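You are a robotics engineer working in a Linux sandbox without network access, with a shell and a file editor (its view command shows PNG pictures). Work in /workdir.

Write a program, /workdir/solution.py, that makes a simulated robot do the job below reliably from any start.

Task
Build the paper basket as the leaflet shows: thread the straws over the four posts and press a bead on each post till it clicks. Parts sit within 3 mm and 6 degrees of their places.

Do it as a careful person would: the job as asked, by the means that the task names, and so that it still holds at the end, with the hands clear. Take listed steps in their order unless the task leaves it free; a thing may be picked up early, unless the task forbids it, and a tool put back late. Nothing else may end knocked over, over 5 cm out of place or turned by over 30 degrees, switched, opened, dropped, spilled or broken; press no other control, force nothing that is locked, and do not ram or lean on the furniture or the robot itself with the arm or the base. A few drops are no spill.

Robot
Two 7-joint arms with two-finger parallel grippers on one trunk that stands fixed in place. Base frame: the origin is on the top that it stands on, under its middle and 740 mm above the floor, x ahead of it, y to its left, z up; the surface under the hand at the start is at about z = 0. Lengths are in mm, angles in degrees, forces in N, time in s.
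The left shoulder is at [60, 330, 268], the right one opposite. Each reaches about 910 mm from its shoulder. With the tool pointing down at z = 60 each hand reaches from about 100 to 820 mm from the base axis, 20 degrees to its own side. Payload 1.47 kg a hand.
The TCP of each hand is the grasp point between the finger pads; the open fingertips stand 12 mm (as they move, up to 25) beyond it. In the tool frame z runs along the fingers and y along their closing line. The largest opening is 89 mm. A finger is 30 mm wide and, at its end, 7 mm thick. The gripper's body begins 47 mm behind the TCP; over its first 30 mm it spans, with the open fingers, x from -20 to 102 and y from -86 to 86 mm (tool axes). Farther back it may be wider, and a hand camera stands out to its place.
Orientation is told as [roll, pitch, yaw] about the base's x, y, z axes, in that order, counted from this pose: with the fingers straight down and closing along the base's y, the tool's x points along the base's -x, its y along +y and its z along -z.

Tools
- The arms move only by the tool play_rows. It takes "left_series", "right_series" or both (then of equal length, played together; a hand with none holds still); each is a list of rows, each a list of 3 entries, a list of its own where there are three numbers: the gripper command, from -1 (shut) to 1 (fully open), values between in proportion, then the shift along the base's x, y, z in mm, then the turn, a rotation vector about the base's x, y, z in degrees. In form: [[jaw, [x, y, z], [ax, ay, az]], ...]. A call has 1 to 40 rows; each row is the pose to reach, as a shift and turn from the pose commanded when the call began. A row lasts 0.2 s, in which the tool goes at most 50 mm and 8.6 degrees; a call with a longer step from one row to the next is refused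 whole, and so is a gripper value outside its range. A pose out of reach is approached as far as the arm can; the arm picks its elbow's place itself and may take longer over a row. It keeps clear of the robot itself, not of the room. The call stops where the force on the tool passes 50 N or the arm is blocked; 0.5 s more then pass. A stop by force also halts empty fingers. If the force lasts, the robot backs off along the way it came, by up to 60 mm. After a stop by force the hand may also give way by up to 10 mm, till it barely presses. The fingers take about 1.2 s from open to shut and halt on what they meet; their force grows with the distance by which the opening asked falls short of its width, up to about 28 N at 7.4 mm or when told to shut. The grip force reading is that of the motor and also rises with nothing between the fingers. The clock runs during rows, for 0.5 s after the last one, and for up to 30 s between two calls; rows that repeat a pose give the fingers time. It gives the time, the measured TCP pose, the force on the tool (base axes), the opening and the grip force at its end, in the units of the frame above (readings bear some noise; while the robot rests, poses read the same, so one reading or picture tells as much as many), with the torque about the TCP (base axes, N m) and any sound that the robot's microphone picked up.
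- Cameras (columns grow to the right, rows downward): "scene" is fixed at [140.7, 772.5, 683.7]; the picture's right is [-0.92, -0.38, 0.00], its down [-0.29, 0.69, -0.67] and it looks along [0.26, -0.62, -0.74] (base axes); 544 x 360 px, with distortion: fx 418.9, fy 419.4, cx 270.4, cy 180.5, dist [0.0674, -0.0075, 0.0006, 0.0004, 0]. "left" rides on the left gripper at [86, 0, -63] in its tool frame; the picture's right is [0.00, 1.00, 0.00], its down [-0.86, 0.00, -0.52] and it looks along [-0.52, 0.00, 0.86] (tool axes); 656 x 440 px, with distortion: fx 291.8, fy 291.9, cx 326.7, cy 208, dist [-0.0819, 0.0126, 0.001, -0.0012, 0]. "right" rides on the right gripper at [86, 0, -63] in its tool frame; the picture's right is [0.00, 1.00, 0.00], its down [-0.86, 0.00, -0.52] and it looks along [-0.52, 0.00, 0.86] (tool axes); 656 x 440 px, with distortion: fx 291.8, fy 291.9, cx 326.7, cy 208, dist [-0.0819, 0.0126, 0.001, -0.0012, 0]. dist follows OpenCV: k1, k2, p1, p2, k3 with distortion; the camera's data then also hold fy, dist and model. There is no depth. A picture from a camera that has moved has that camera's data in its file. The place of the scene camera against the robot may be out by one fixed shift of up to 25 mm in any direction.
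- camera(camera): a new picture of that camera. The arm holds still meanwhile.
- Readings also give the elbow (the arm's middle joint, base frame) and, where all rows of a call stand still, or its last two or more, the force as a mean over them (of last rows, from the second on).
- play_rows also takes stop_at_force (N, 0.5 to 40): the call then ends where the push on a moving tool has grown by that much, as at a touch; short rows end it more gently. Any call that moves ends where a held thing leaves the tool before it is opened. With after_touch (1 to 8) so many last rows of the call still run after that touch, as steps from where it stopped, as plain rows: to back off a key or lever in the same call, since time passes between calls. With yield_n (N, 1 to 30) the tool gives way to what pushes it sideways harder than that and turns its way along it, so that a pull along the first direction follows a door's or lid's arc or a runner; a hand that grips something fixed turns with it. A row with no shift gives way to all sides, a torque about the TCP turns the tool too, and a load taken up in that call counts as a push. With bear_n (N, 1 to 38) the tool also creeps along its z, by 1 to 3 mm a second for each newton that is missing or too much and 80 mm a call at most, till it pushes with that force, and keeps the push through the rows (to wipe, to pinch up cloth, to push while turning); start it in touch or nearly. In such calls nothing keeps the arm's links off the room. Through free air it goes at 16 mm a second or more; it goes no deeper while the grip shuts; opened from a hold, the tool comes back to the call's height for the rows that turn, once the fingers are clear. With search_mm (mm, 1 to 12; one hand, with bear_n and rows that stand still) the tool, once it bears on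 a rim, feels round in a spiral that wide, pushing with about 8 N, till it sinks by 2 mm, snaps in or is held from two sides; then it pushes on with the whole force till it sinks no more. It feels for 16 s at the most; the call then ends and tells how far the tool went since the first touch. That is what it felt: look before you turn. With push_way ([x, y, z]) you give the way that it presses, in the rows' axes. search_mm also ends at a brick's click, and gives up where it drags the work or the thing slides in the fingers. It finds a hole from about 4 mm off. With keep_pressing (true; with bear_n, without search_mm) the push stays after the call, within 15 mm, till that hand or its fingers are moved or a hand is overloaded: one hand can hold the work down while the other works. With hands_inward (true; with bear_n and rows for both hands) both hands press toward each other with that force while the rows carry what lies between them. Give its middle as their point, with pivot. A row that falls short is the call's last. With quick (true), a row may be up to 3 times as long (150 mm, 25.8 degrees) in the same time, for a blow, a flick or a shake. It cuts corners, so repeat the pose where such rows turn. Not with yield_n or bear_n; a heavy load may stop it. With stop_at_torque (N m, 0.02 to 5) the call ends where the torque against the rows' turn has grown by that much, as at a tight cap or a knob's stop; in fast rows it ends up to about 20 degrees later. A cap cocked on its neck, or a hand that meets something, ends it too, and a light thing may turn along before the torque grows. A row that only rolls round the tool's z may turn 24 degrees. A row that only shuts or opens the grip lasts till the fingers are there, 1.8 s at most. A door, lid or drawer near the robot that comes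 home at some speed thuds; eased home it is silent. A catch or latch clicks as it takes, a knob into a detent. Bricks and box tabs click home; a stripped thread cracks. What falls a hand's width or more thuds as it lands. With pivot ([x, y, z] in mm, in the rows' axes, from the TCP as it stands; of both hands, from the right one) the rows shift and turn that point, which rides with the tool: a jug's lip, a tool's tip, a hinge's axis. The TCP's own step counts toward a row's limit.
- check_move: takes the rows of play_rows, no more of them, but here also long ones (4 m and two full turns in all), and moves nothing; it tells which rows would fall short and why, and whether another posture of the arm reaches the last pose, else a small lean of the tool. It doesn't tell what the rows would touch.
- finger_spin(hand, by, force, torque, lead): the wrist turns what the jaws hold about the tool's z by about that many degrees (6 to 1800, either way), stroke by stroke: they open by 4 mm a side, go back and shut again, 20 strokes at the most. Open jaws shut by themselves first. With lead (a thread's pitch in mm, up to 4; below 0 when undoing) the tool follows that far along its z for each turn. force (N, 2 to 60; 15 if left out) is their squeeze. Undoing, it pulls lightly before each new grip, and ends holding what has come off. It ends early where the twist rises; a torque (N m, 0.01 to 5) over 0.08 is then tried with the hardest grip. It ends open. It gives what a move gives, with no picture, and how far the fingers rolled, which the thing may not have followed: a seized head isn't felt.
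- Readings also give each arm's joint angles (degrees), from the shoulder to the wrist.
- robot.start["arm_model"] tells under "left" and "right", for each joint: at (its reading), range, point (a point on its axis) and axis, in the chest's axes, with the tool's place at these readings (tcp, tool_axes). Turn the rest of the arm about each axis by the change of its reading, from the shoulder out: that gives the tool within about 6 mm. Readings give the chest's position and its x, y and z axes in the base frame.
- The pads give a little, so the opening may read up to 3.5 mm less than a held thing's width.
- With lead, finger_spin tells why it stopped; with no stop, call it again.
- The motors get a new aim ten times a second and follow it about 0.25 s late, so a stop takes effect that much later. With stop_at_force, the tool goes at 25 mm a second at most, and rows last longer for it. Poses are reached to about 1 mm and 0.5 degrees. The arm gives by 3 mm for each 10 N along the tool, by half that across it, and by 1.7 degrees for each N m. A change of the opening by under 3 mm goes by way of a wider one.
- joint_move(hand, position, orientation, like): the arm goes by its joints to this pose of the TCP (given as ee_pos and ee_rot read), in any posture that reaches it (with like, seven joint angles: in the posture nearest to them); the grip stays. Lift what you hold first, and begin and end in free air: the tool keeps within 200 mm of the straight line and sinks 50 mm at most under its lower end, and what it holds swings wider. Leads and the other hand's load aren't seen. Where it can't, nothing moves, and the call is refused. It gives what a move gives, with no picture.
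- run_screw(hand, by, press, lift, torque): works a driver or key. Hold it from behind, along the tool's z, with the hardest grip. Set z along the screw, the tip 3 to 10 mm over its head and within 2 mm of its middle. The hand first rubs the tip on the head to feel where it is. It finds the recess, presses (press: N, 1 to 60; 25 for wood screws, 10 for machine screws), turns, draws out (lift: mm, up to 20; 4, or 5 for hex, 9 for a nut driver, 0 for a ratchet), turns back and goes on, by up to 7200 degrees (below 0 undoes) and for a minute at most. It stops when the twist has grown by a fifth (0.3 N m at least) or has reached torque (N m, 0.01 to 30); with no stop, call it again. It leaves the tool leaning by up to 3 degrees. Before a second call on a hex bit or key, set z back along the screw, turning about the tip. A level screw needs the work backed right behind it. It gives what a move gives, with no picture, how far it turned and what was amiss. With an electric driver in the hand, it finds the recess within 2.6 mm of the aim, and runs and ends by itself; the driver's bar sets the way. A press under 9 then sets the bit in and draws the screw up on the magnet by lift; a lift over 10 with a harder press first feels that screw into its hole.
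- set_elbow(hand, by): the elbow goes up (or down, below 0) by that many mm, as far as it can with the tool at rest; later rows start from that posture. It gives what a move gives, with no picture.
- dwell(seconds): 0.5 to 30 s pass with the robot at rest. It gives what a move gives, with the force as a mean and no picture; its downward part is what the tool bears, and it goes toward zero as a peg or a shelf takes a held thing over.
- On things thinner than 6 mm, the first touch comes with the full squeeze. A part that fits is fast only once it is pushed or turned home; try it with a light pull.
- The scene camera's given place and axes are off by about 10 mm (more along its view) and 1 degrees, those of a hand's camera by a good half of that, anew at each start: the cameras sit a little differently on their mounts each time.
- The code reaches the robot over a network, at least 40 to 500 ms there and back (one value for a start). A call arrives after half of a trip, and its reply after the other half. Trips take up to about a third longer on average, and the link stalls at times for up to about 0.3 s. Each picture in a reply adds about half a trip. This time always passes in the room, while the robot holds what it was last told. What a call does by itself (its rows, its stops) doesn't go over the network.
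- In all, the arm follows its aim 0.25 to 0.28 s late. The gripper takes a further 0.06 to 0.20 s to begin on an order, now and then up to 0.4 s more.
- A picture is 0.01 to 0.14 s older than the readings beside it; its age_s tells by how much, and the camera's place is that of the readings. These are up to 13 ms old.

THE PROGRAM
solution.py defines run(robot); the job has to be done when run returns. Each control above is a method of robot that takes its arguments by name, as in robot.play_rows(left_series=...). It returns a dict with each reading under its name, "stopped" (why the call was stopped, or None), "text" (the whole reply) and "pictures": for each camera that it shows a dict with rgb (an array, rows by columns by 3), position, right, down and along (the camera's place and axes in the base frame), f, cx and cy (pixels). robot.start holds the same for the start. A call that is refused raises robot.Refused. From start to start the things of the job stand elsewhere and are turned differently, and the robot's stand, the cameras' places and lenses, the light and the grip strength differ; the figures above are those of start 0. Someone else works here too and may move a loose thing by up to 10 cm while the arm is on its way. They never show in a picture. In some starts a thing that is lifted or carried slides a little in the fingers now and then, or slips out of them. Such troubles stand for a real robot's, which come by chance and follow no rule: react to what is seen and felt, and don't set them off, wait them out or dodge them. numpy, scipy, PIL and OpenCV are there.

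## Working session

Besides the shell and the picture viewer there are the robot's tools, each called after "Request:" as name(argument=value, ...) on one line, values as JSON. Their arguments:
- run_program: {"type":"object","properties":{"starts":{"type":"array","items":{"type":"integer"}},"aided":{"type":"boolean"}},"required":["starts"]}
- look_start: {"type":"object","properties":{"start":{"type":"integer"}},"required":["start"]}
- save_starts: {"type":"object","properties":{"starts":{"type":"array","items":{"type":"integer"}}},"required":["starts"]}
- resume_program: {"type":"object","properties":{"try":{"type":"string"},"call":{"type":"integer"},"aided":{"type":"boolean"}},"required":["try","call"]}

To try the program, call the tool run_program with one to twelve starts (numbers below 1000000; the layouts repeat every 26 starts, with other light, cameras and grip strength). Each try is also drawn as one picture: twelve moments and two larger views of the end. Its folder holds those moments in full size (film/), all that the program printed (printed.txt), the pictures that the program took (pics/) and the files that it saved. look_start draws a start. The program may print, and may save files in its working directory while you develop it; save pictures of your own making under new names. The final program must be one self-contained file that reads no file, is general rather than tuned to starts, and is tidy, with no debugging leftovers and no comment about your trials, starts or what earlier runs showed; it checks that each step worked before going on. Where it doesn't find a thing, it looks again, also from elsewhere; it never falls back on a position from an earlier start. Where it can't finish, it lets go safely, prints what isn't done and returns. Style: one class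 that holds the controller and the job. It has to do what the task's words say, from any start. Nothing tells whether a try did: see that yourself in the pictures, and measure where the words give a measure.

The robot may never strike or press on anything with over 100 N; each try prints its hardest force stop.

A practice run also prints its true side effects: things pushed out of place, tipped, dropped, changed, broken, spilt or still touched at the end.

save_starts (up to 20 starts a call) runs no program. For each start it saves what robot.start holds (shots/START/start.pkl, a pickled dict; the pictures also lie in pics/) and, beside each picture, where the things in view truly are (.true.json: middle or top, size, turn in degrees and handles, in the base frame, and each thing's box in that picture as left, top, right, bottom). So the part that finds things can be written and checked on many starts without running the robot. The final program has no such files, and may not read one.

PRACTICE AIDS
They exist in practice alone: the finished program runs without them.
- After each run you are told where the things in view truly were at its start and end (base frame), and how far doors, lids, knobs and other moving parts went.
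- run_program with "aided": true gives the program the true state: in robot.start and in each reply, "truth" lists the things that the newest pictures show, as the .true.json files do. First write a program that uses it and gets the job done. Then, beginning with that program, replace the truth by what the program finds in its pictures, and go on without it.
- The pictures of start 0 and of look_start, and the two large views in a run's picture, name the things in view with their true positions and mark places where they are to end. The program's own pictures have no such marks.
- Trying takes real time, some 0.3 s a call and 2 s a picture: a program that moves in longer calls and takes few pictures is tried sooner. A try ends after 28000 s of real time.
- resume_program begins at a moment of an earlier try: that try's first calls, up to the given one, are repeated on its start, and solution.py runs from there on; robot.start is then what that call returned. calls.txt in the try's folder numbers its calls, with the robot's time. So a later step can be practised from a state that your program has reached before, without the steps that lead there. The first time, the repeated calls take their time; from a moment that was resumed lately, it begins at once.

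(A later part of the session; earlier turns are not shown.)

View /workdir/dev/sheet0.png

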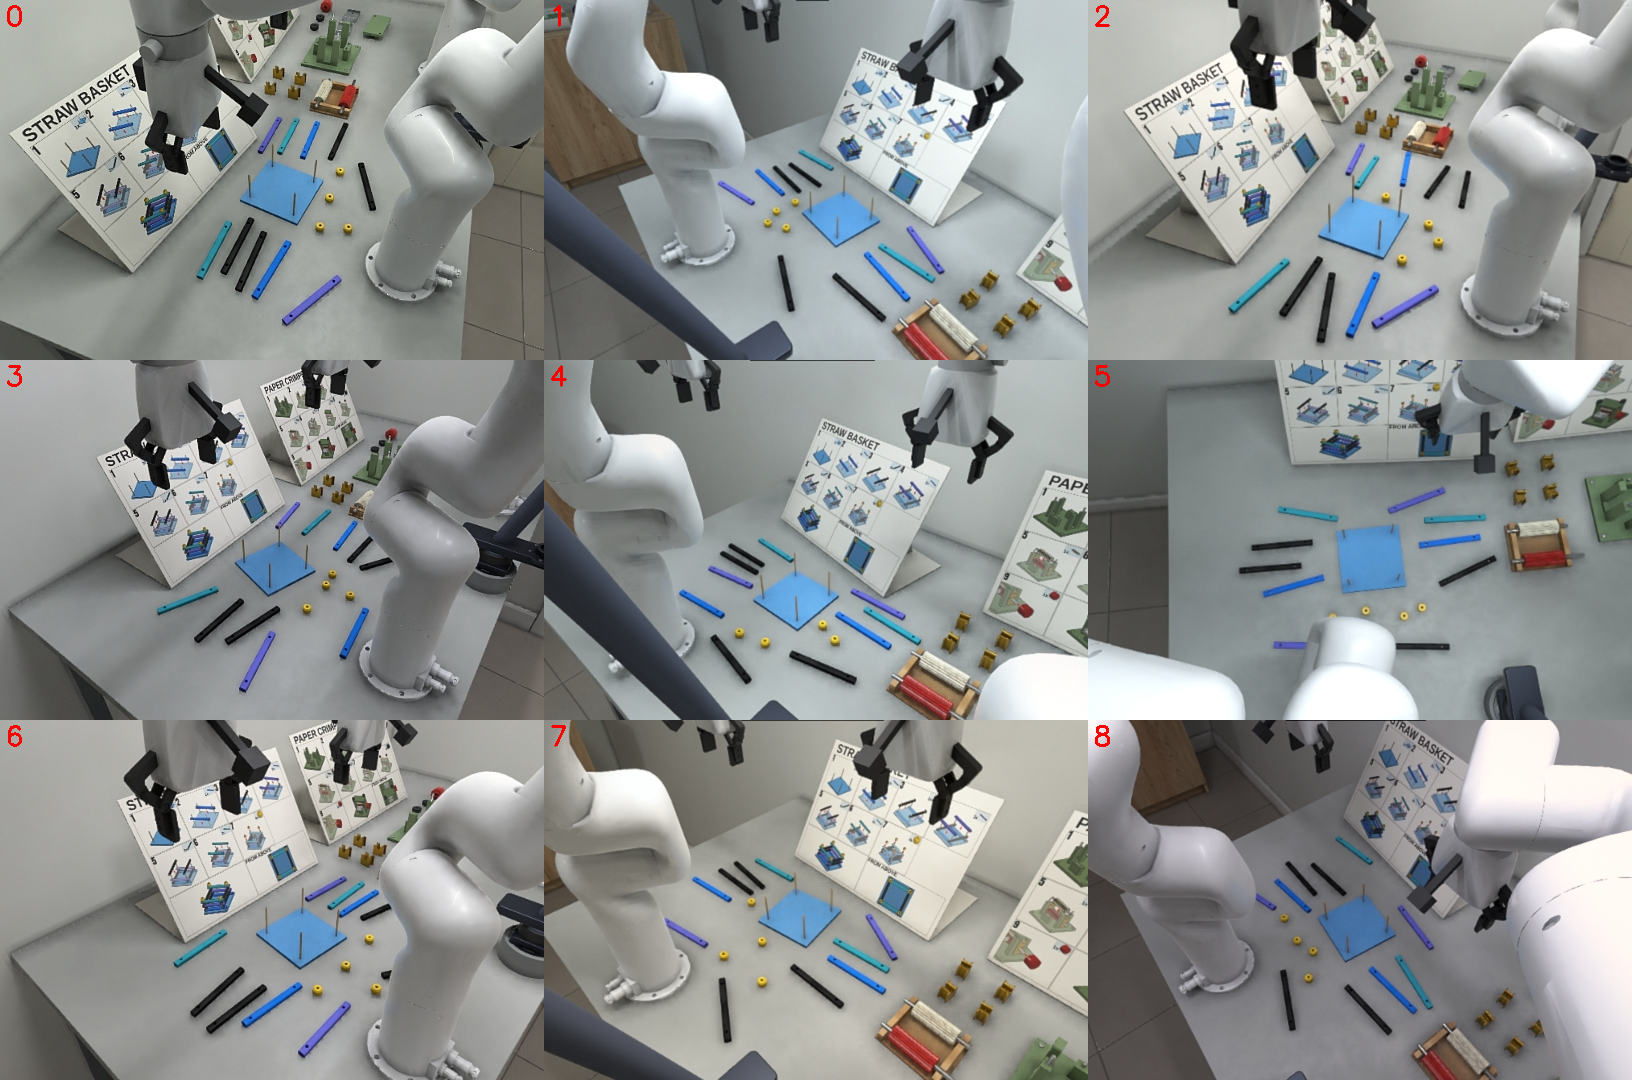

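View /workdir/dev/sheet1.png

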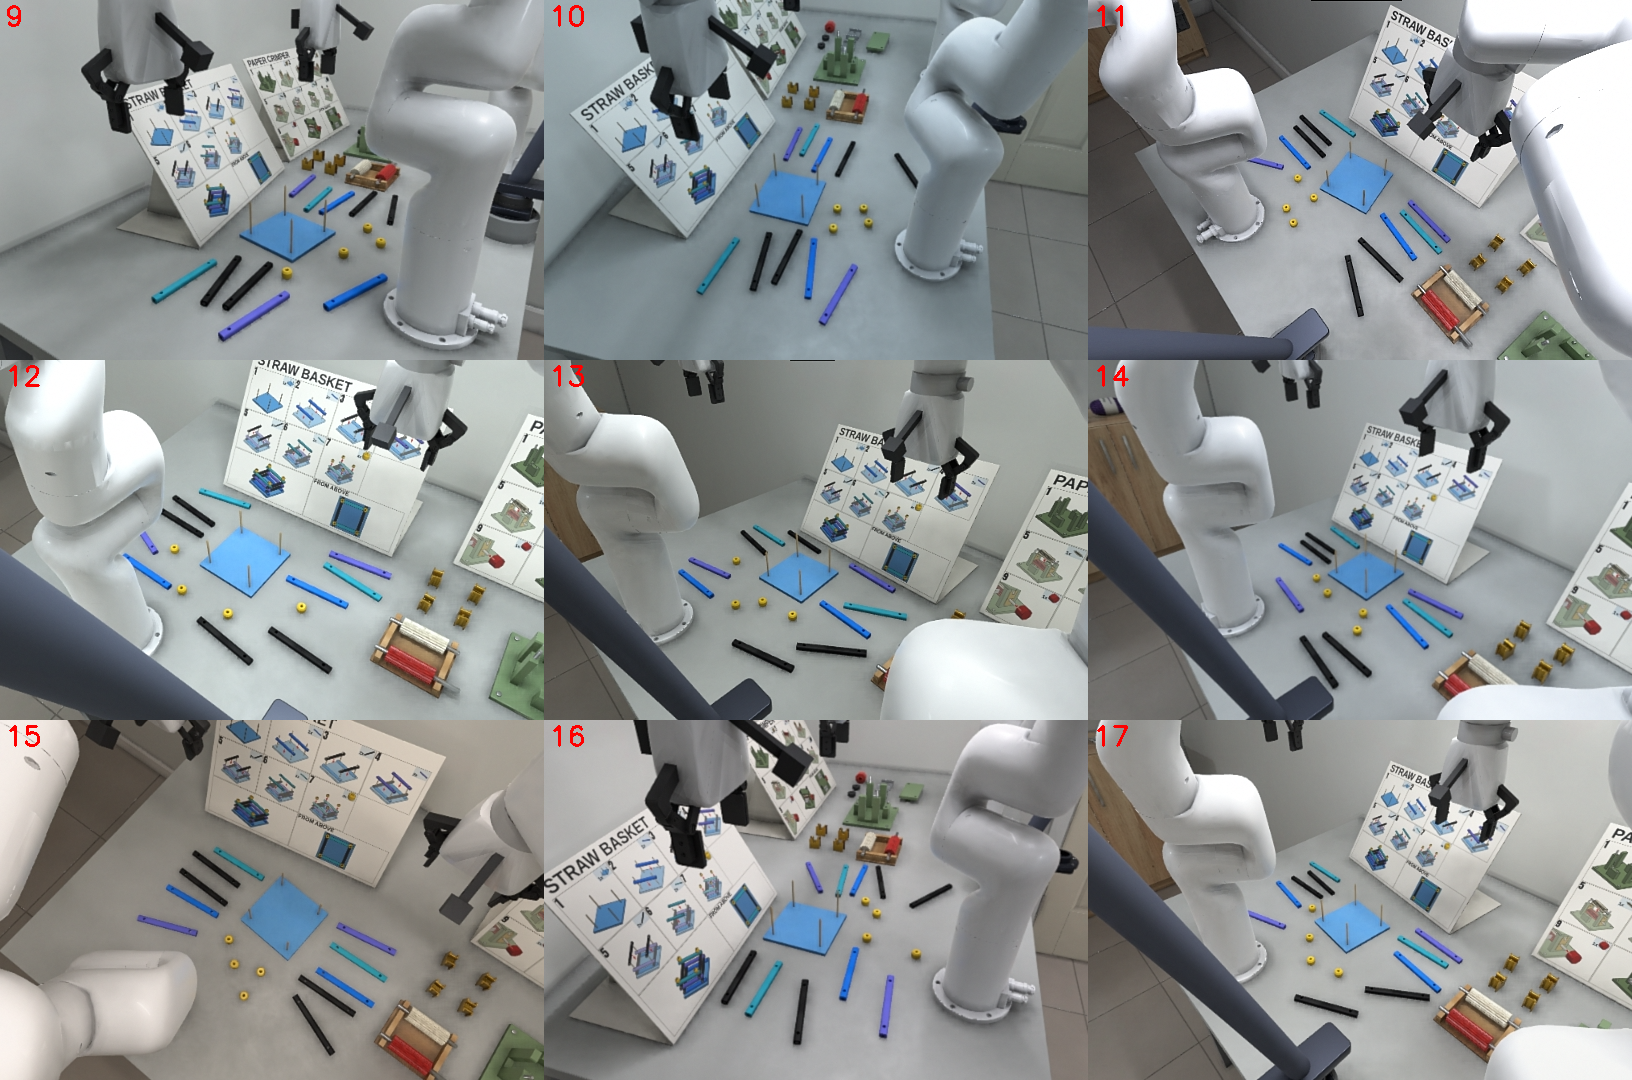

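View /workdir/dev/sheet2.png

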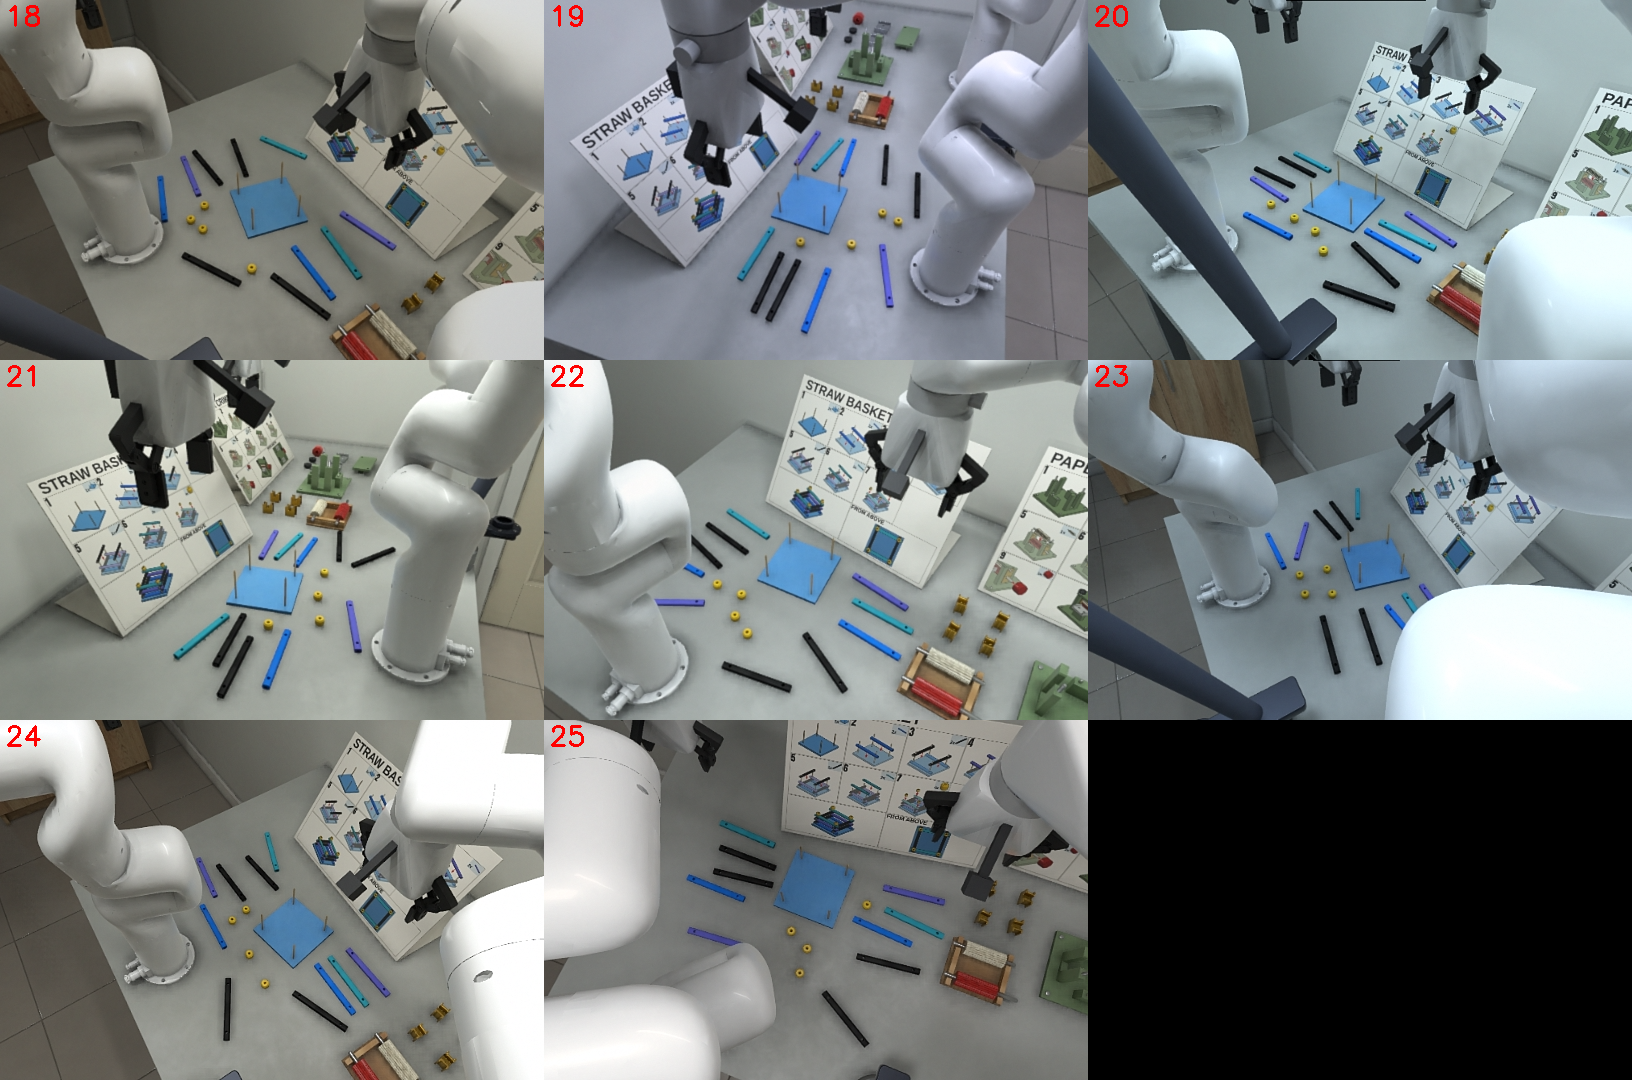

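```bash
cd /workdir; cat > dev/lib0.py <<'E'
import numpy as np, pickle, time
from scipy.spatial.transform import Rotation as Rot
def rpy(r): return Rot.from_euler('xyz',r,degrees=True)
class Arm:
    def __init__(s,robot,h):
        s.r=robot; s.h=h; st=robot.start
        s.p=np.array(st[h+'_ee_pos'],float); s.R=rpy(st[h+'_ee_rot']); s.jaw=1.0; s.last=st
    def go(s,p=None,rot=None,jaw=None,step=40,hold=0,**kw):
        p=s.p if p is None else np.array(p,float)
        R=s.R if rot is None else (rot if isinstance(rot,Rot) else rpy(rot))
        if jaw is not None: s.jaw=jaw
        d=p-s.p; rv=(R*s.R.inv()).as_rotvec(degrees=True)
        n=max(1,int(np.ceil(max(np.linalg.norm(d)/step,np.linalg.norm(rv)/8))))
        rows=[[s.jaw,(d*i/n).tolist(),(rv*i/n).tolist()] for i in range(1,n+1)]
        rows+= [rows[-1]]*hold
        r=s.r.play_rows(**{s.h+'_series':rows},**kw)
        s.p=p;s.R=R;s.last=r
        if r['stopped']:
            print('STOP',r['stopped']); s.p=np.array(r[s.h+'_ee_pos'],float); s.R=rpy(r[s.h+'_ee_rot'])
        return r
E
cat dev/lib0.py > solution.py; cat >> solution.py <<'E'
def run(robot):
    print([a for a in dir(robot) if not a.startswith('__')])
    print(robot.start.get('truth'))
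    L=Arm(robot,'left'); R=Arm(robot,'right')
    r=R.go([330,-150,330]); print(r['text']); print(r.keys()); print(r['pictures'].keys())
    r=L.go([420,350,330],[0,-25,0]); print(r['text'])
    r=robot.camera(camera='left'); print(r['text'], r.keys())
    r=L.go([470,400,260],[0,-25,0]); r=robot.camera(camera='left')
    r=L.go([450,200,260],[0,-25,0]); r=robot.camera(camera='left')
    r=L.go([440,290,160],[0,-25,0]); r=robot.camera(camera='left')
    r=L.go([330,230,160],[0,0,0]); r=robot.camera(camera='left')
    r=L.go([310,230,110],[0,0,0]); r=robot.camera(camera='left')
    r=L.go([310,410,110],[0,0,0]); r=robot.camera(camera='left')
    r=L.go([290,410,50],[0,0,0]); r=robot.camera(camera='left')
    r=L.go([290,410,150],[0,0,0],jaw=-1,hold=5); r=robot.camera(camera='left'); print(r['text'])
    r=robot.camera(camera='scene')
E
```

```text
(no output)
```

Request:
run_program(starts=[0], aided=true)

```text
start 0: the program ran to its end; ended at 19 s after 20 calls; force stops 0; side effects: none; picture: runs/004_start0/film.png
truly, at the start (base frame, mm): basket base middle [323.0, 231.0, 38.0], turned -97.0 degrees; blue straw middle [316.0, 59.0, 6.0], turned -88.0 degrees; blue straw middle [275.0, 414.0, 6.0], turned -97.0 degrees; black straw middle [354.0, 390.0, 6.0], turned -90.0 degrees; black straw middle [160.0, 154.0, 6.0], turned -66.0 degrees; purple straw middle [190.0, 444.0, 6.0], turned -119.0 degrees; purple straw middle [410.0, 78.0, 6.0], turned -90.0 degrees; black straw middle [253.0, 39.0, 6.0], turned -91.0 degrees; black straw middle [317.0, 411.0, 6.0], turned -89.0 degrees; teal straw middle [391.0, 414.0, 6.0], turned -89.0 degrees; teal straw middle [368.0, 65.0, 6.0], turned -90.0 degrees; wooden bead middle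 [169.0, 280.0, 8.0], turned -31.0 degrees; wooden bead middle [221.0, 297.0, 8.0], turned 23.0 degrees; wooden bead middle [224.0, 219.0, 8.0], turned 7.0 degrees; wooden bead middle [223.0, 138.0, 8.0], turned -30.0 degrees; leaflet middle [565.0, 289.0, 133.0], turned -100.0 degrees
truly, at the end (base frame, mm): basket base middle [323.0, 231.0, 38.0], turned -97.0 degrees; blue straw middle [316.0, 59.0, 6.0], turned -88.0 degrees; blue straw middle [275.0, 414.0, 6.0], turned -97.0 degrees; black straw middle [354.0, 390.0, 6.0], turned -90.0 degrees; black straw middle [160.0, 154.0, 6.0], turned -66.0 degrees; purple straw middle [190.0, 444.0, 6.0], turned -119.0 degrees; purple straw middle [410.0, 78.0, 6.0], turned -90.0 degrees; black straw middle [253.0, 39.0, 6.0], turned -91.0 degrees; black straw middle [317.0, 411.0, 6.0], turned -89.0 degrees; teal straw middle [391.0, 414.0, 6.0], turned -89.0 degrees; teal straw middle [368.0, 65.0, 6.0], turned -90.0 degrees; wooden bead middle [169.0, 280.0, 8.0], turned -31.0 degrees; wooden bead middle [221.0, 297.0, 8.0], turned 23.0 degrees; wooden bead middle [224.0, 219.0, 8.0], turned 7.0 degrees; wooden bead middle [223.0, 138.0, 8.0], turned -30.0 degrees; leaflet middle [565.0, 289.0, 133.0], turned -100.0 degrees
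e': [221.0, 297.0, 8.0], 'size': [17.0, 17.0, 15.0], 'yaw': 23.0, 'tilt': 0, 'foot_top_z': [0.0, 15.0]}, {'name': 'wooden bead', 'centre': [224.0, 219.0, 8.0], 'size': [17.0, 17.0, 15.0], 'yaw': 7.0, 'tilt': 0, 'foot_top_z': [0.0, 15.0]}, {'name': 'wooden bead', 'centre': [223.0, 138.0, 8.0], 'size': [17.0, 17.0, 15.0], 'yaw': -30.0, 'tilt': 0, 'foot_top_z': [0.0, 15.0]}, {'name': 'leaflet', 'centre': [565.0, 289.0, 133.0], 'size': [420.0, 193.0, 265.0], 'yaw': -100.0, 'tilt': 0, 'foot_top_z': [0.0, 265.0]}]
clock: 2.0
left_ee_pos: [394.9, 416.2, 278.3]
left_ee_rot: [0.0, 0.0, 0.0]
left_wrist_force: [-0.2, 0.2, -0.1]
left_torque: [-0.02, 0.02, -0.01]
left_opening: 89.0
left_finger_force: 0.1
left_joint angles: [-34.4, -27.1, 16.6, 133.2, 7.8, 73.1, 158.1]
left_elbow: [-6.4, 266.5, 551.2]
right_ee_pos: [328.4, -149.8, 330.1]
right_ee_rot: [0.1, -0.1, 0.0]
right_wrist_force: [0.5, -0.3, -0.3]
right_torque: [0.05, -0.01, -0.03]
right_opening: 88.7
right_finger_force: 0.2
right_joint angles: [38.0, -30.5, -3.1, 128.3, -1.6, 82.0, -144.5]
right_elbow: [-22.1, -394.4, 544.3]
right joints allow a turn about the tool's z of: [360.0, -110.0]
chest position: [-0.0, 0.0, 268.3]
chest axes: [[1.0, -0.0001, 0.0], [0.0001, 1.0, 0.0], [0.0, 0.0, 1.0]]
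dict_keys(['stopped', 'text', 'clock', 'left_ee_pos', 'left_ee_rot', 'left_wrist_force', 'left_torque', 'left_opening', 'left_finger_force', 'left_joint angles', 'left_elbow', 'right_ee_pos', 'right_ee_rot', 'right_wrist_force', 'right_torque', 'right_opening', 'right_finger_force', 'right_joint angles', 'right_elbow', "right joints allow a turn about the tool's z of", 'chest position', 'chest axes', 'truth', 'pictures'])
dict_keys([])
clock: 3.5
left_ee_pos: [418.6, 350.0, 329.6]
left_ee_rot: [0.1, -24.9, 0.1]
left_wrist_force: [0.3, 0.6, -0.7]
left_torque: [0.01, 0.04, 0.01]
left_opening: 89.0
left_finger_force: 0.1
left_joint angles: [-27.4, -46.1, 17.5, 144.8, 21.1, 56.6, 159.7]
left_elbow: [-88.7, 234.6, 504.9]
right_ee_pos: [328.7, -149.3, 330.0]
right_ee_rot: [0.0, 0.0, 0.0]
right_wrist_force: [-0.1, 0.4, 1.0]
right_torque: [0.0, 0.0, -0.01]
right_opening: 88.7
right_finger_force: 0.1
right_joint angles: [38.0, -30.3, -3.1, 128.2, -1.5, 82.1, -144.4]
right_elbow: [-20.5, -395.5, 545.6]
left joints allow a turn about the tool's z of: [360.0, -50.0]
chest position: [-0.0, 0.0, 268.3]
chest axes: [[1.0, 0.0, 0.0], [0.0, 1.0, 0.0], [0.0, 0.0, 1.0]]
taken dict_keys(['stopped', 'text', 'taken', 'truth', 'pictures'])
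taken
```

```bash
cd /workdir; ls runs/004_start0 runs/004_start0/*/; cat runs/004_start0/calls.txt | cut -c1-200; head -c 600 runs/004_start0/printed.txt
```

```text
runs/004_start0:
calls.txt
film
film.png
pics
printed.txt
solution.py

runs/004_start0/film/:
00_0s.png
01_0s.png
02_5s.png
03_5s.png
04_11s.png
05_11s.png
06_18s.png
07_18s.png
08_19s.png
09_19s.png
10_19s.png
11_19s.png

runs/004_start0/pics/:
000_left.json
000_left.png
000_right.json
000_right.png
000_scene.json
000_scene.png
003_left.json
003_left.png
005_left.json
005_left.png
008_left.json
008_left.png
010_left.json
010_left.png
013_left.json
013_left.png
015_left.json
015_left.png
017_left.json
017_left.png
019_left.json
019_left.png
022_left.json
022_left.png
023_scene.json
023_scene.png
1 2.0 s play_rows
2 3.5 s play_rows
3 3.6 s camera
4 5.0 s play_rows
5 5.2 s camera
6 7.2 s play_rows
7 7.4 s camera
8 9.7 s play_rows
9 9.8 s camera
10 11.4 s play_rows
11 11.5 s camera
12 12.7 s play_rows
13 12.8 s camera
14 14.6 s play_rows
15 14.7 s camera
16 15.8 s play_rows
17 16.0 s camera
18 18.3 s play_rows
19 18.5 s camera
20 18.7 s camera
['Refused', '_answer', '_n', 'start']
[{'name': 'basket base', 'centre': [323.0, 231.0, 38.0], 'size': [132.0, 132.0, 76.0], 'yaw': -97.0, 'tilt': 0, 'foot_top_z': [0.0, 77.0]}, {'name': 'blue straw', 'centre': [316.0, 59.0, 6.0], 'size': [128.0, 13.0, 11.0], 'yaw': -88.0, 'tilt': 0, 'foot_top_z': [0.0, 11.0]}, {'name': 'blue straw', 'centre': [275.0, 414.0, 6.0], 'size': [128.0, 13.0, 11.0], 'yaw': -97.0, 'tilt': 0, 'foot_top_z': [0.0, 11.0]}, {'name': 'black straw', 'centre': [354.0, 390.0, 6.0], 'size': [128.0, 13.0, 11.0], 'yaw': -90.0, 'tilt': 0, 'foot_top_z': [0.0, 11.0]}, {'name': 'blac
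```

View /workdir/runs/004_start0/film.png

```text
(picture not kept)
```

```bash
cd /workdir; cat > dev/mont.py <<'E'
import sys,cv2,numpy as np
# usage: mont.py out cols scale rot files...
out,cols,sc,rot=sys.argv[1],int(sys.argv[2]),float(sys.argv[3]),int(sys.argv[4])
ims=[]
for f in sys.argv[5:]:
    im=cv2.imread(f)
    if rot: im=im[::-1,::-1].copy()
    im=cv2.resize(im,None,fx=sc,fy=sc,interpolation=cv2.INTER_CUBIC if sc>1 else cv2.INTER_AREA)
    cv2.putText(im,f.split('/')[-1][:-4],(5,18),0,0.6,(0,0,255),2); ims.append(im)
H=max(i.shape[0] for i in ims);W=max(i.shape[1] for i in ims)
ims=[cv2.copyMakeBorder(i,0,H-i.shape[0],0,W-i.shape[1],0) for i in ims]
while len(ims)%cols: ims.append(np.zeros_like(ims[0]))
cv2.imwrite(out,np.vstack([np.hstack(ims[i:i+cols]) for i in range(0,len(ims),cols)]))
E
P=runs/004_start0/pics; python3 dev/mont.py dev/a.png 2 1.4 1 $P/003_left.png $P/005_left.png $P/008_left.png $P/010_left.png; python3 dev/mont.py dev/b.png 2 1.4 0 $P/013_left.png $P/015_left.png $P/019_left.png $P/022_left.png
```

```text
(no output)
```

View /workdir/dev/a.png

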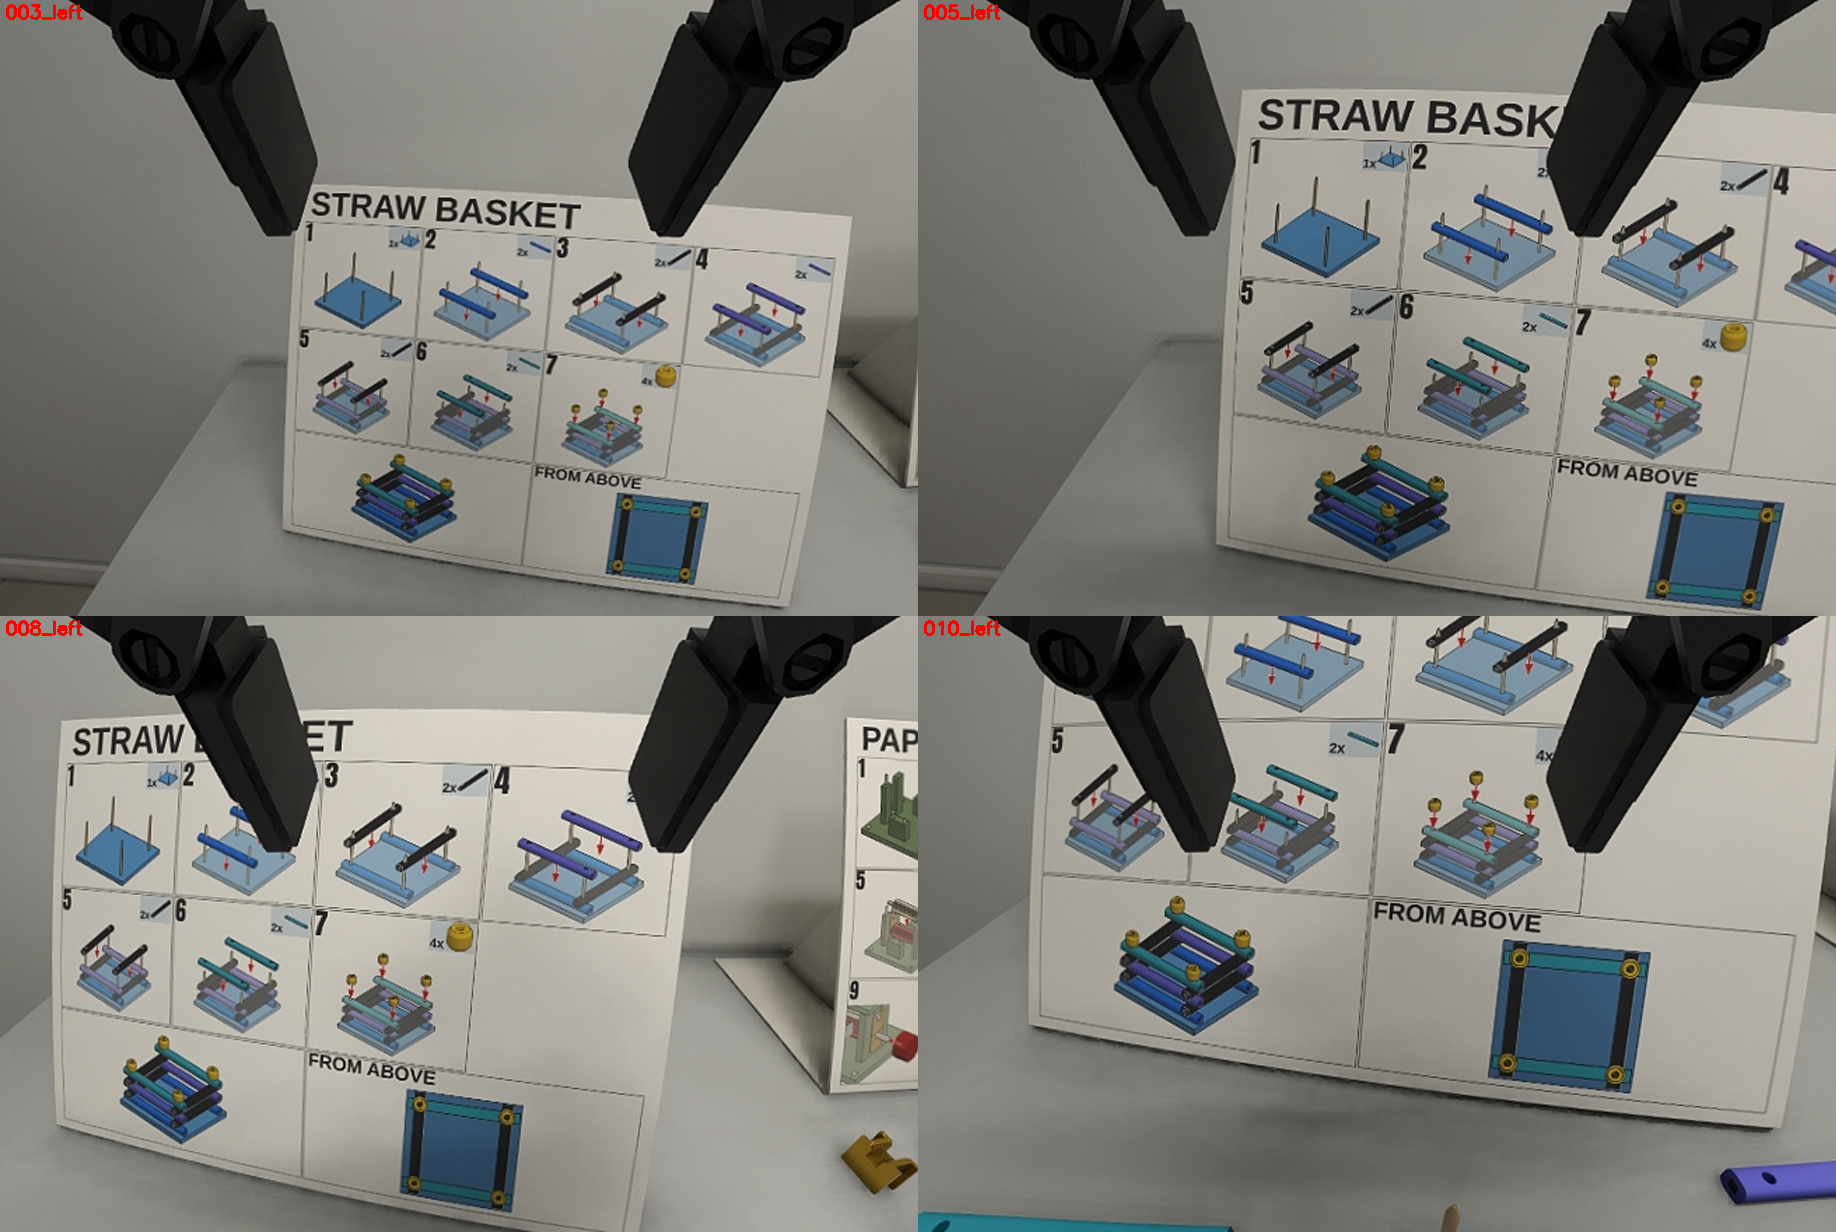

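View /workdir/dev/b.png

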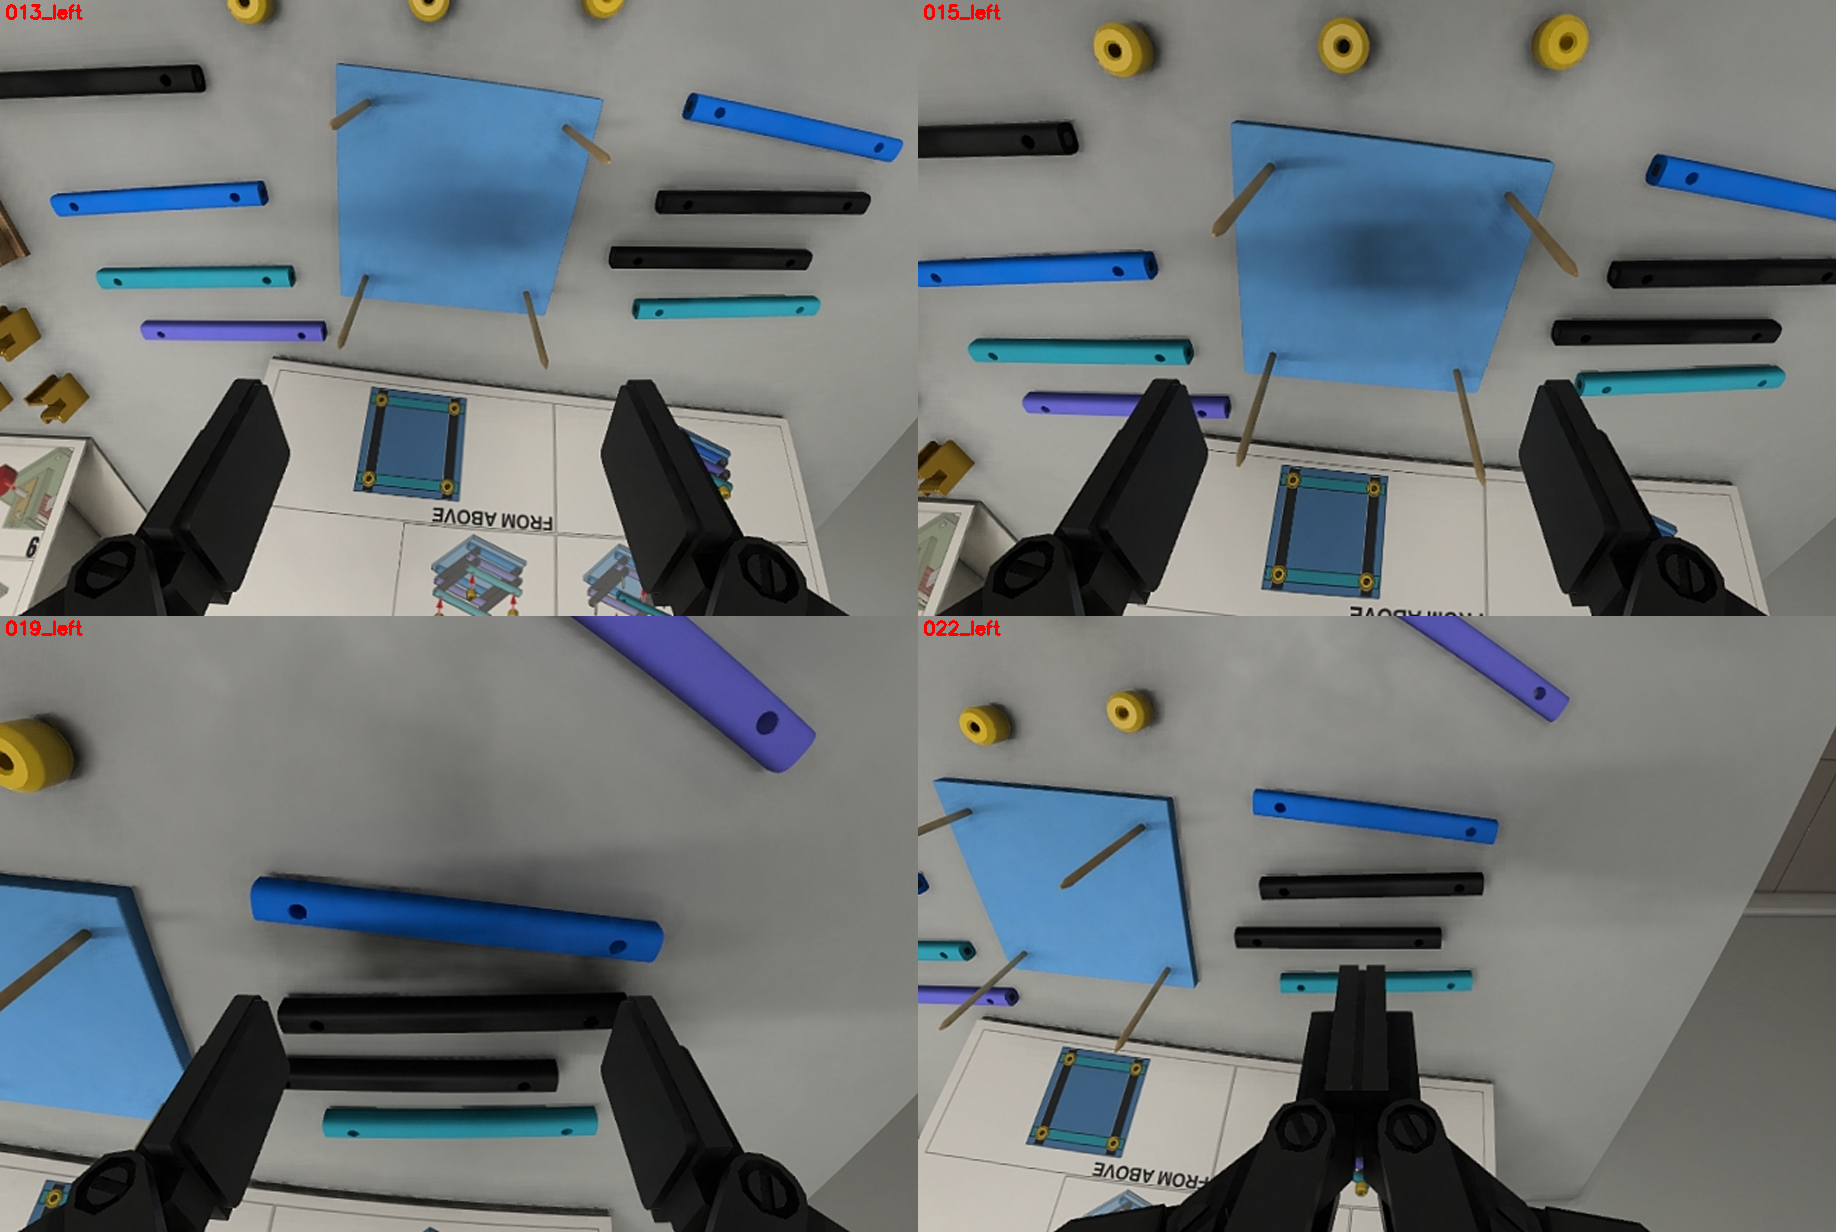

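```bash
cd /workdir; cat > dev/lib0.py <<'E'
import numpy as np, pickle, time
from scipy.spatial.transform import Rotation as Rot
def rpy(r): return Rot.from_euler('xyz',r,degrees=True)
LOG=[]
def save(): pickle.dump(LOG,open('log.pkl','wb'))
class Arm:
    def __init__(s,robot,h):
        s.r=robot; s.h=h; st=robot.start
        s.p=np.array(st[h+'_ee_pos'],float); s.R=rpy(st[h+'_ee_rot']); s.jaw=1.0; s.last=st
    def rows(s,p,rot,step=40):
        p=s.p if p is None else np.array(p,float)
        R=s.R if rot is None else (rot if isinstance(rot,Rot) else rpy(rot))
        d=p-s.p; rv=(R*s.R.inv()).as_rotvec(degrees=True)
        n=max(1,int(np.ceil(max(np.linalg.norm(d)/step,np.linalg.norm(rv)/8))))
        return p,R,[[s.jaw,(d*i/n).tolist(),(rv*i/n).tolist()] for i in range(1,n+1)]
    def go(s,p=None,rot=None,jaw=None,step=40,hold=0,**kw):
        if jaw is not None: s.jaw=jaw
        p,R,rows=s.rows(p,rot,step)
        rows+= [rows[-1]]*hold
        r=s.r.play_rows(**{s.h+'_series':rows},**kw)
        s.p=p;s.R=R;s.last=r
        h=s.h
        print(h,'cmd',p.round(1),R.as_euler('xyz',degrees=True).round(1),'got',r[h+'_ee_pos'],r[h+'_ee_rot'],'F',r[h+'_wrist_force'],'op',r[h+'_opening'],r[h+'_finger_force'],'t',r['clock'])
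        if r['stopped']:
            print('STOP',r['stopped']); s.p=np.array(r[s.h+'_ee_pos'],float); s.R=rpy(r[s.h+'_ee_rot'])
        extra=[l for l in r['text'].split('\n') if not l.startswith(('left_','right_','chest','clock','left joints','right joints'))]
        if extra: print('   ',extra)
        return r
    def pic(s,cam=None):
        cam=cam or s.h
        r=s.r.camera(camera=cam)
        LOG.append(dict(cam=cam,pic=r['pictures'][cam],truth=r.get('truth'),last={k:v for k,v in s.last.items() if k not in('pictures','truth','arm_model')}))
        return r
E
cat dev/lib0.py > solution.py; cat >> solution.py <<'E'
def run(robot):
    L=Arm(robot,'left'); R=Arm(robot,'right')
    R.go([330,-150,330])
    L.go([330,400,250],[0,0,0])
    for p,rot in [([330,230,200],[0,0,0]),([330,230,130],[0,0,0]),([330,230,130],[0,0,45]),([330,230,130],[0,0,90]),([330,230,200],[0,0,90]),([330,230,130],[0,0,135]),([330,230,130],[0,0,45]),([330,230,130],[0,0,-45]),([330,230,130],[0,0,-90]),([330,230,200],[0,0,-90]),([360,230,160],[0,25,0]),([300,230,110],[0,-20,0]),([330,230,160],[20,0,0]),([330,230,160],[-20,0,0])]:
        L.go(p,rot,hold=2); L.pic()
    print(L.last['text'])
    L.go([300,480,250],[0,0,0])
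    R.go([330,50,250],[0,0,0])
    for p,rot in [([330,230,200],[0,0,0]),([330,230,130],[0,0,0]),([330,230,130],[0,0,45]),([330,230,130],[0,0,90]),([330,230,200],[0,0,90]),([330,230,130],[0,0,135]),([330,230,130],[0,0,45]),([330,230,130],[0,0,-45]),([330,230,130],[0,0,-90]),([330,230,200],[0,0,-90]),([360,230,160],[0,25,0]),([300,230,110],[0,-20,0]),([330,230,160],[20,0,0]),([330,230,160],[-20,0,0])]:
        R.go(p,rot,hold=2); R.pic()
    print(R.last['text'])
    save()
E
```

```text
(no output)
```

Request:
run_program(starts=[0])

```text
start 0: the program ran to its end; ended at 76 s after 60 calls; force stops 0; side effects: none; picture: runs/005_start0/film.png
truly, at the start (base frame, mm): basket base middle [323.0, 231.0, 38.0], turned -97.0 degrees; blue straw middle [316.0, 59.0, 6.0], turned -88.0 degrees; blue straw middle [275.0, 414.0, 6.0], turned -97.0 degrees; black straw middle [354.0, 390.0, 6.0], turned -90.0 degrees; black straw middle [160.0, 154.0, 6.0], turned -66.0 degrees; purple straw middle [190.0, 444.0, 6.0], turned -119.0 degrees; purple straw middle [410.0, 78.0, 6.0], turned -90.0 degrees; black straw middle [253.0, 39.0, 6.0], turned -91.0 degrees; black straw middle [317.0, 411.0, 6.0], turned -89.0 degrees; teal straw middle [391.0, 414.0, 6.0], turned -89.0 degrees; teal straw middle [368.0, 65.0, 6.0], turned -90.0 degrees; wooden bead middle [169.0, 280.0, 8.0], turned -31.0 degrees; wooden bead middle [221.0, 297.0, 8.0], turned 23.0 degrees; wooden bead middle [224.0, 219.0, 8.0], turned 7.0 degrees; wooden bead middle [223.0, 138.0, 8.0], turned -30.0 degrees; leaflet middle [565.0, 289.0, 133.0], turned -100.0 degrees
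truly, at the end (base frame, mm): basket base middle [323.0, 231.0, 38.0], turned -97.0 degrees; blue straw middle [316.0, 59.0, 6.0], turned -88.0 degrees; blue straw middle [275.0, 414.0, 6.0], turned -97.0 degrees; black straw middle [354.0, 390.0, 6.0], turned -90.0 degrees; black straw middle [160.0, 154.0, 6.0], turned -66.0 degrees; purple straw middle [190.0, 444.0, 6.0], turned -119.0 degrees; purple straw middle [410.0, 78.0, 6.0], turned -90.0 degrees; black straw middle [253.0, 39.0, 6.0], turned -91.0 degrees; black straw middle [317.0, 411.0, 6.0], turned -89.0 degrees; teal straw middle [391.0, 414.0, 6.0], turned -89.0 degrees; teal straw middle [368.0, 65.0, 6.0], turned -90.0 degrees; wooden bead middle [169.0, 280.0, 8.0], turned -31.0 degrees; wooden bead middle [221.0, 297.0, 8.0], turned 23.0 degrees; wooden bead middle [224.0, 219.0, 8.0], turned 7.0 degrees; wooden bead middle [223.0, 138.0, 8.0], turned -30.0 degrees; leaflet middle [565.0, 289.0, 133.0], turned -100.0 degrees
, 229.5, 130.2] [-0.1, -0.2, 90.0] F [0.1, 0.2, -0.1] op 88.7 0.0 t 50.2
right cmd [330. 230. 200.] [ 0.  0. 90.] got [329.0, 230.9, 199.9] [-0.1, -0.2, 90.0] F [0.5, 0.7, 1.0] op 88.7 0.2 t 52.0
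right cmd [330. 230. 130.] [  0.   0. 135.] got [328.4, 230.6, 194.9] [-0.1, 0.0, 92.8] F [0.1, 0.3, 0.1] op 88.7 0.1 t 53.1
    ['right hand out of reach, approached as far as the arm can: row 1 (row 1: joint 7 at its end (1 is at the shoulder); short by 7.0 mm and 5.0 degrees)']
right cmd [330. 230. 130.] [ 0.  0. 45.] got [330.8, 230.5, 195.8] [-0.1, 0.0, 3.0] F [0.3, -0.3, 0.3] op 88.7 0.0 t 56.8
right cmd [330. 230. 130.] [  0.   0. -45.] got [330.2, 230.7, 195.8] [0.0, -0.1, -87.1] F [0.3, 0.2, 0.0] op 88.7 0.1 t 60.5
right cmd [330. 230. 130.] [  0.   0. -90.] got [330.9, 231.5, 195.7] [0.0, -0.2, -132.2] F [-0.2, -0.7, -0.1] op 88.7 0.2 t 63.0
right cmd [330. 230. 200.] [  0.   0. -90.] got [330.0, 229.9, 266.5] [-0.1, -0.1, -132.2] F [-0.8, 0.6, 0.8] op 88.7 0.1 t 64.7
right cmd [360. 230. 160.] [ 0. 25.  0.] got [360.0, 229.1, 224.9] [-17.4, 18.2, -45.0] F [0.2, 0.3, -0.2] op 88.7 0.1 t 68.7
right cmd [300. 230. 110.] [  0. -20.   0.] got [300.2, 231.0, 175.2] [13.9, -14.5, -44.0] F [-0.4, 0.0, 0.6] op 88.7 0.0 t 71.2
right cmd [330. 230. 160.] [20.  0.  0.] got [330.7, 230.3, 226.1] [15.1, 13.1, -40.4] F [0.6, -0.2, 0.4] op 88.7 0.1 t 73.3
right cmd [330. 230. 160.] [-20.   0.   0.] got [330.7, 230.0, 226.9] [-11.9, -10.6, -41.1] F [-0.5, 0.9, 0.0] op 88.7 0.1 t 75.5
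    ['right hand out of reach, approached as far as the arm can: row 5 (row 5: the arm is stretched; short by 1.0 mm and 4.0 degrees)']
clock: 75.5
left_ee_pos: [297.6, 479.4, 259.6]
left_ee_rot: [0.0, -0.2, -112.0]
left_wrist_force: [0.3, 0.0, 0.4]
left_torque: [-0.03, 0.03, 0.0]
left_opening: 89.0
left_finger_force: 0.0
left_joint angles: [23.0, -54.6, -39.4, 143.4, -31.1, 85.0, 68.6]
left_elbow: [-127.2, 445.4, 472.8]
right_ee_pos: [330.7, 230.0, 226.9]
right_ee_rot: [-11.9, -10.6, -41.1]
right_wrist_force: [-0.5, 0.9, 0.0]
right_torque: [-0.04, 0.01, -0.02]
right_opening: 88.7
right_finger_force: 0.1
right_joint angles: [54.8, 68.8, 82.2, 22.8, -78.0, 122.0, -60.8]
right_elbow: [178.3, -75.0, 366.0]
right hand out of reach, approached as far as the arm can: row 5 (row 5: the arm is stretched; short by 1.0 mm and 4.0 degrees)
right joints allow a turn about the tool's z of: [240.0, -110.0]
chest position: [-0.0, 0.0, 268.3]
chest axes: [[1.0, 0.0, 0.0], [0.0, 1.0, 0.0], [0.0, 0.0, 1.0]]
```

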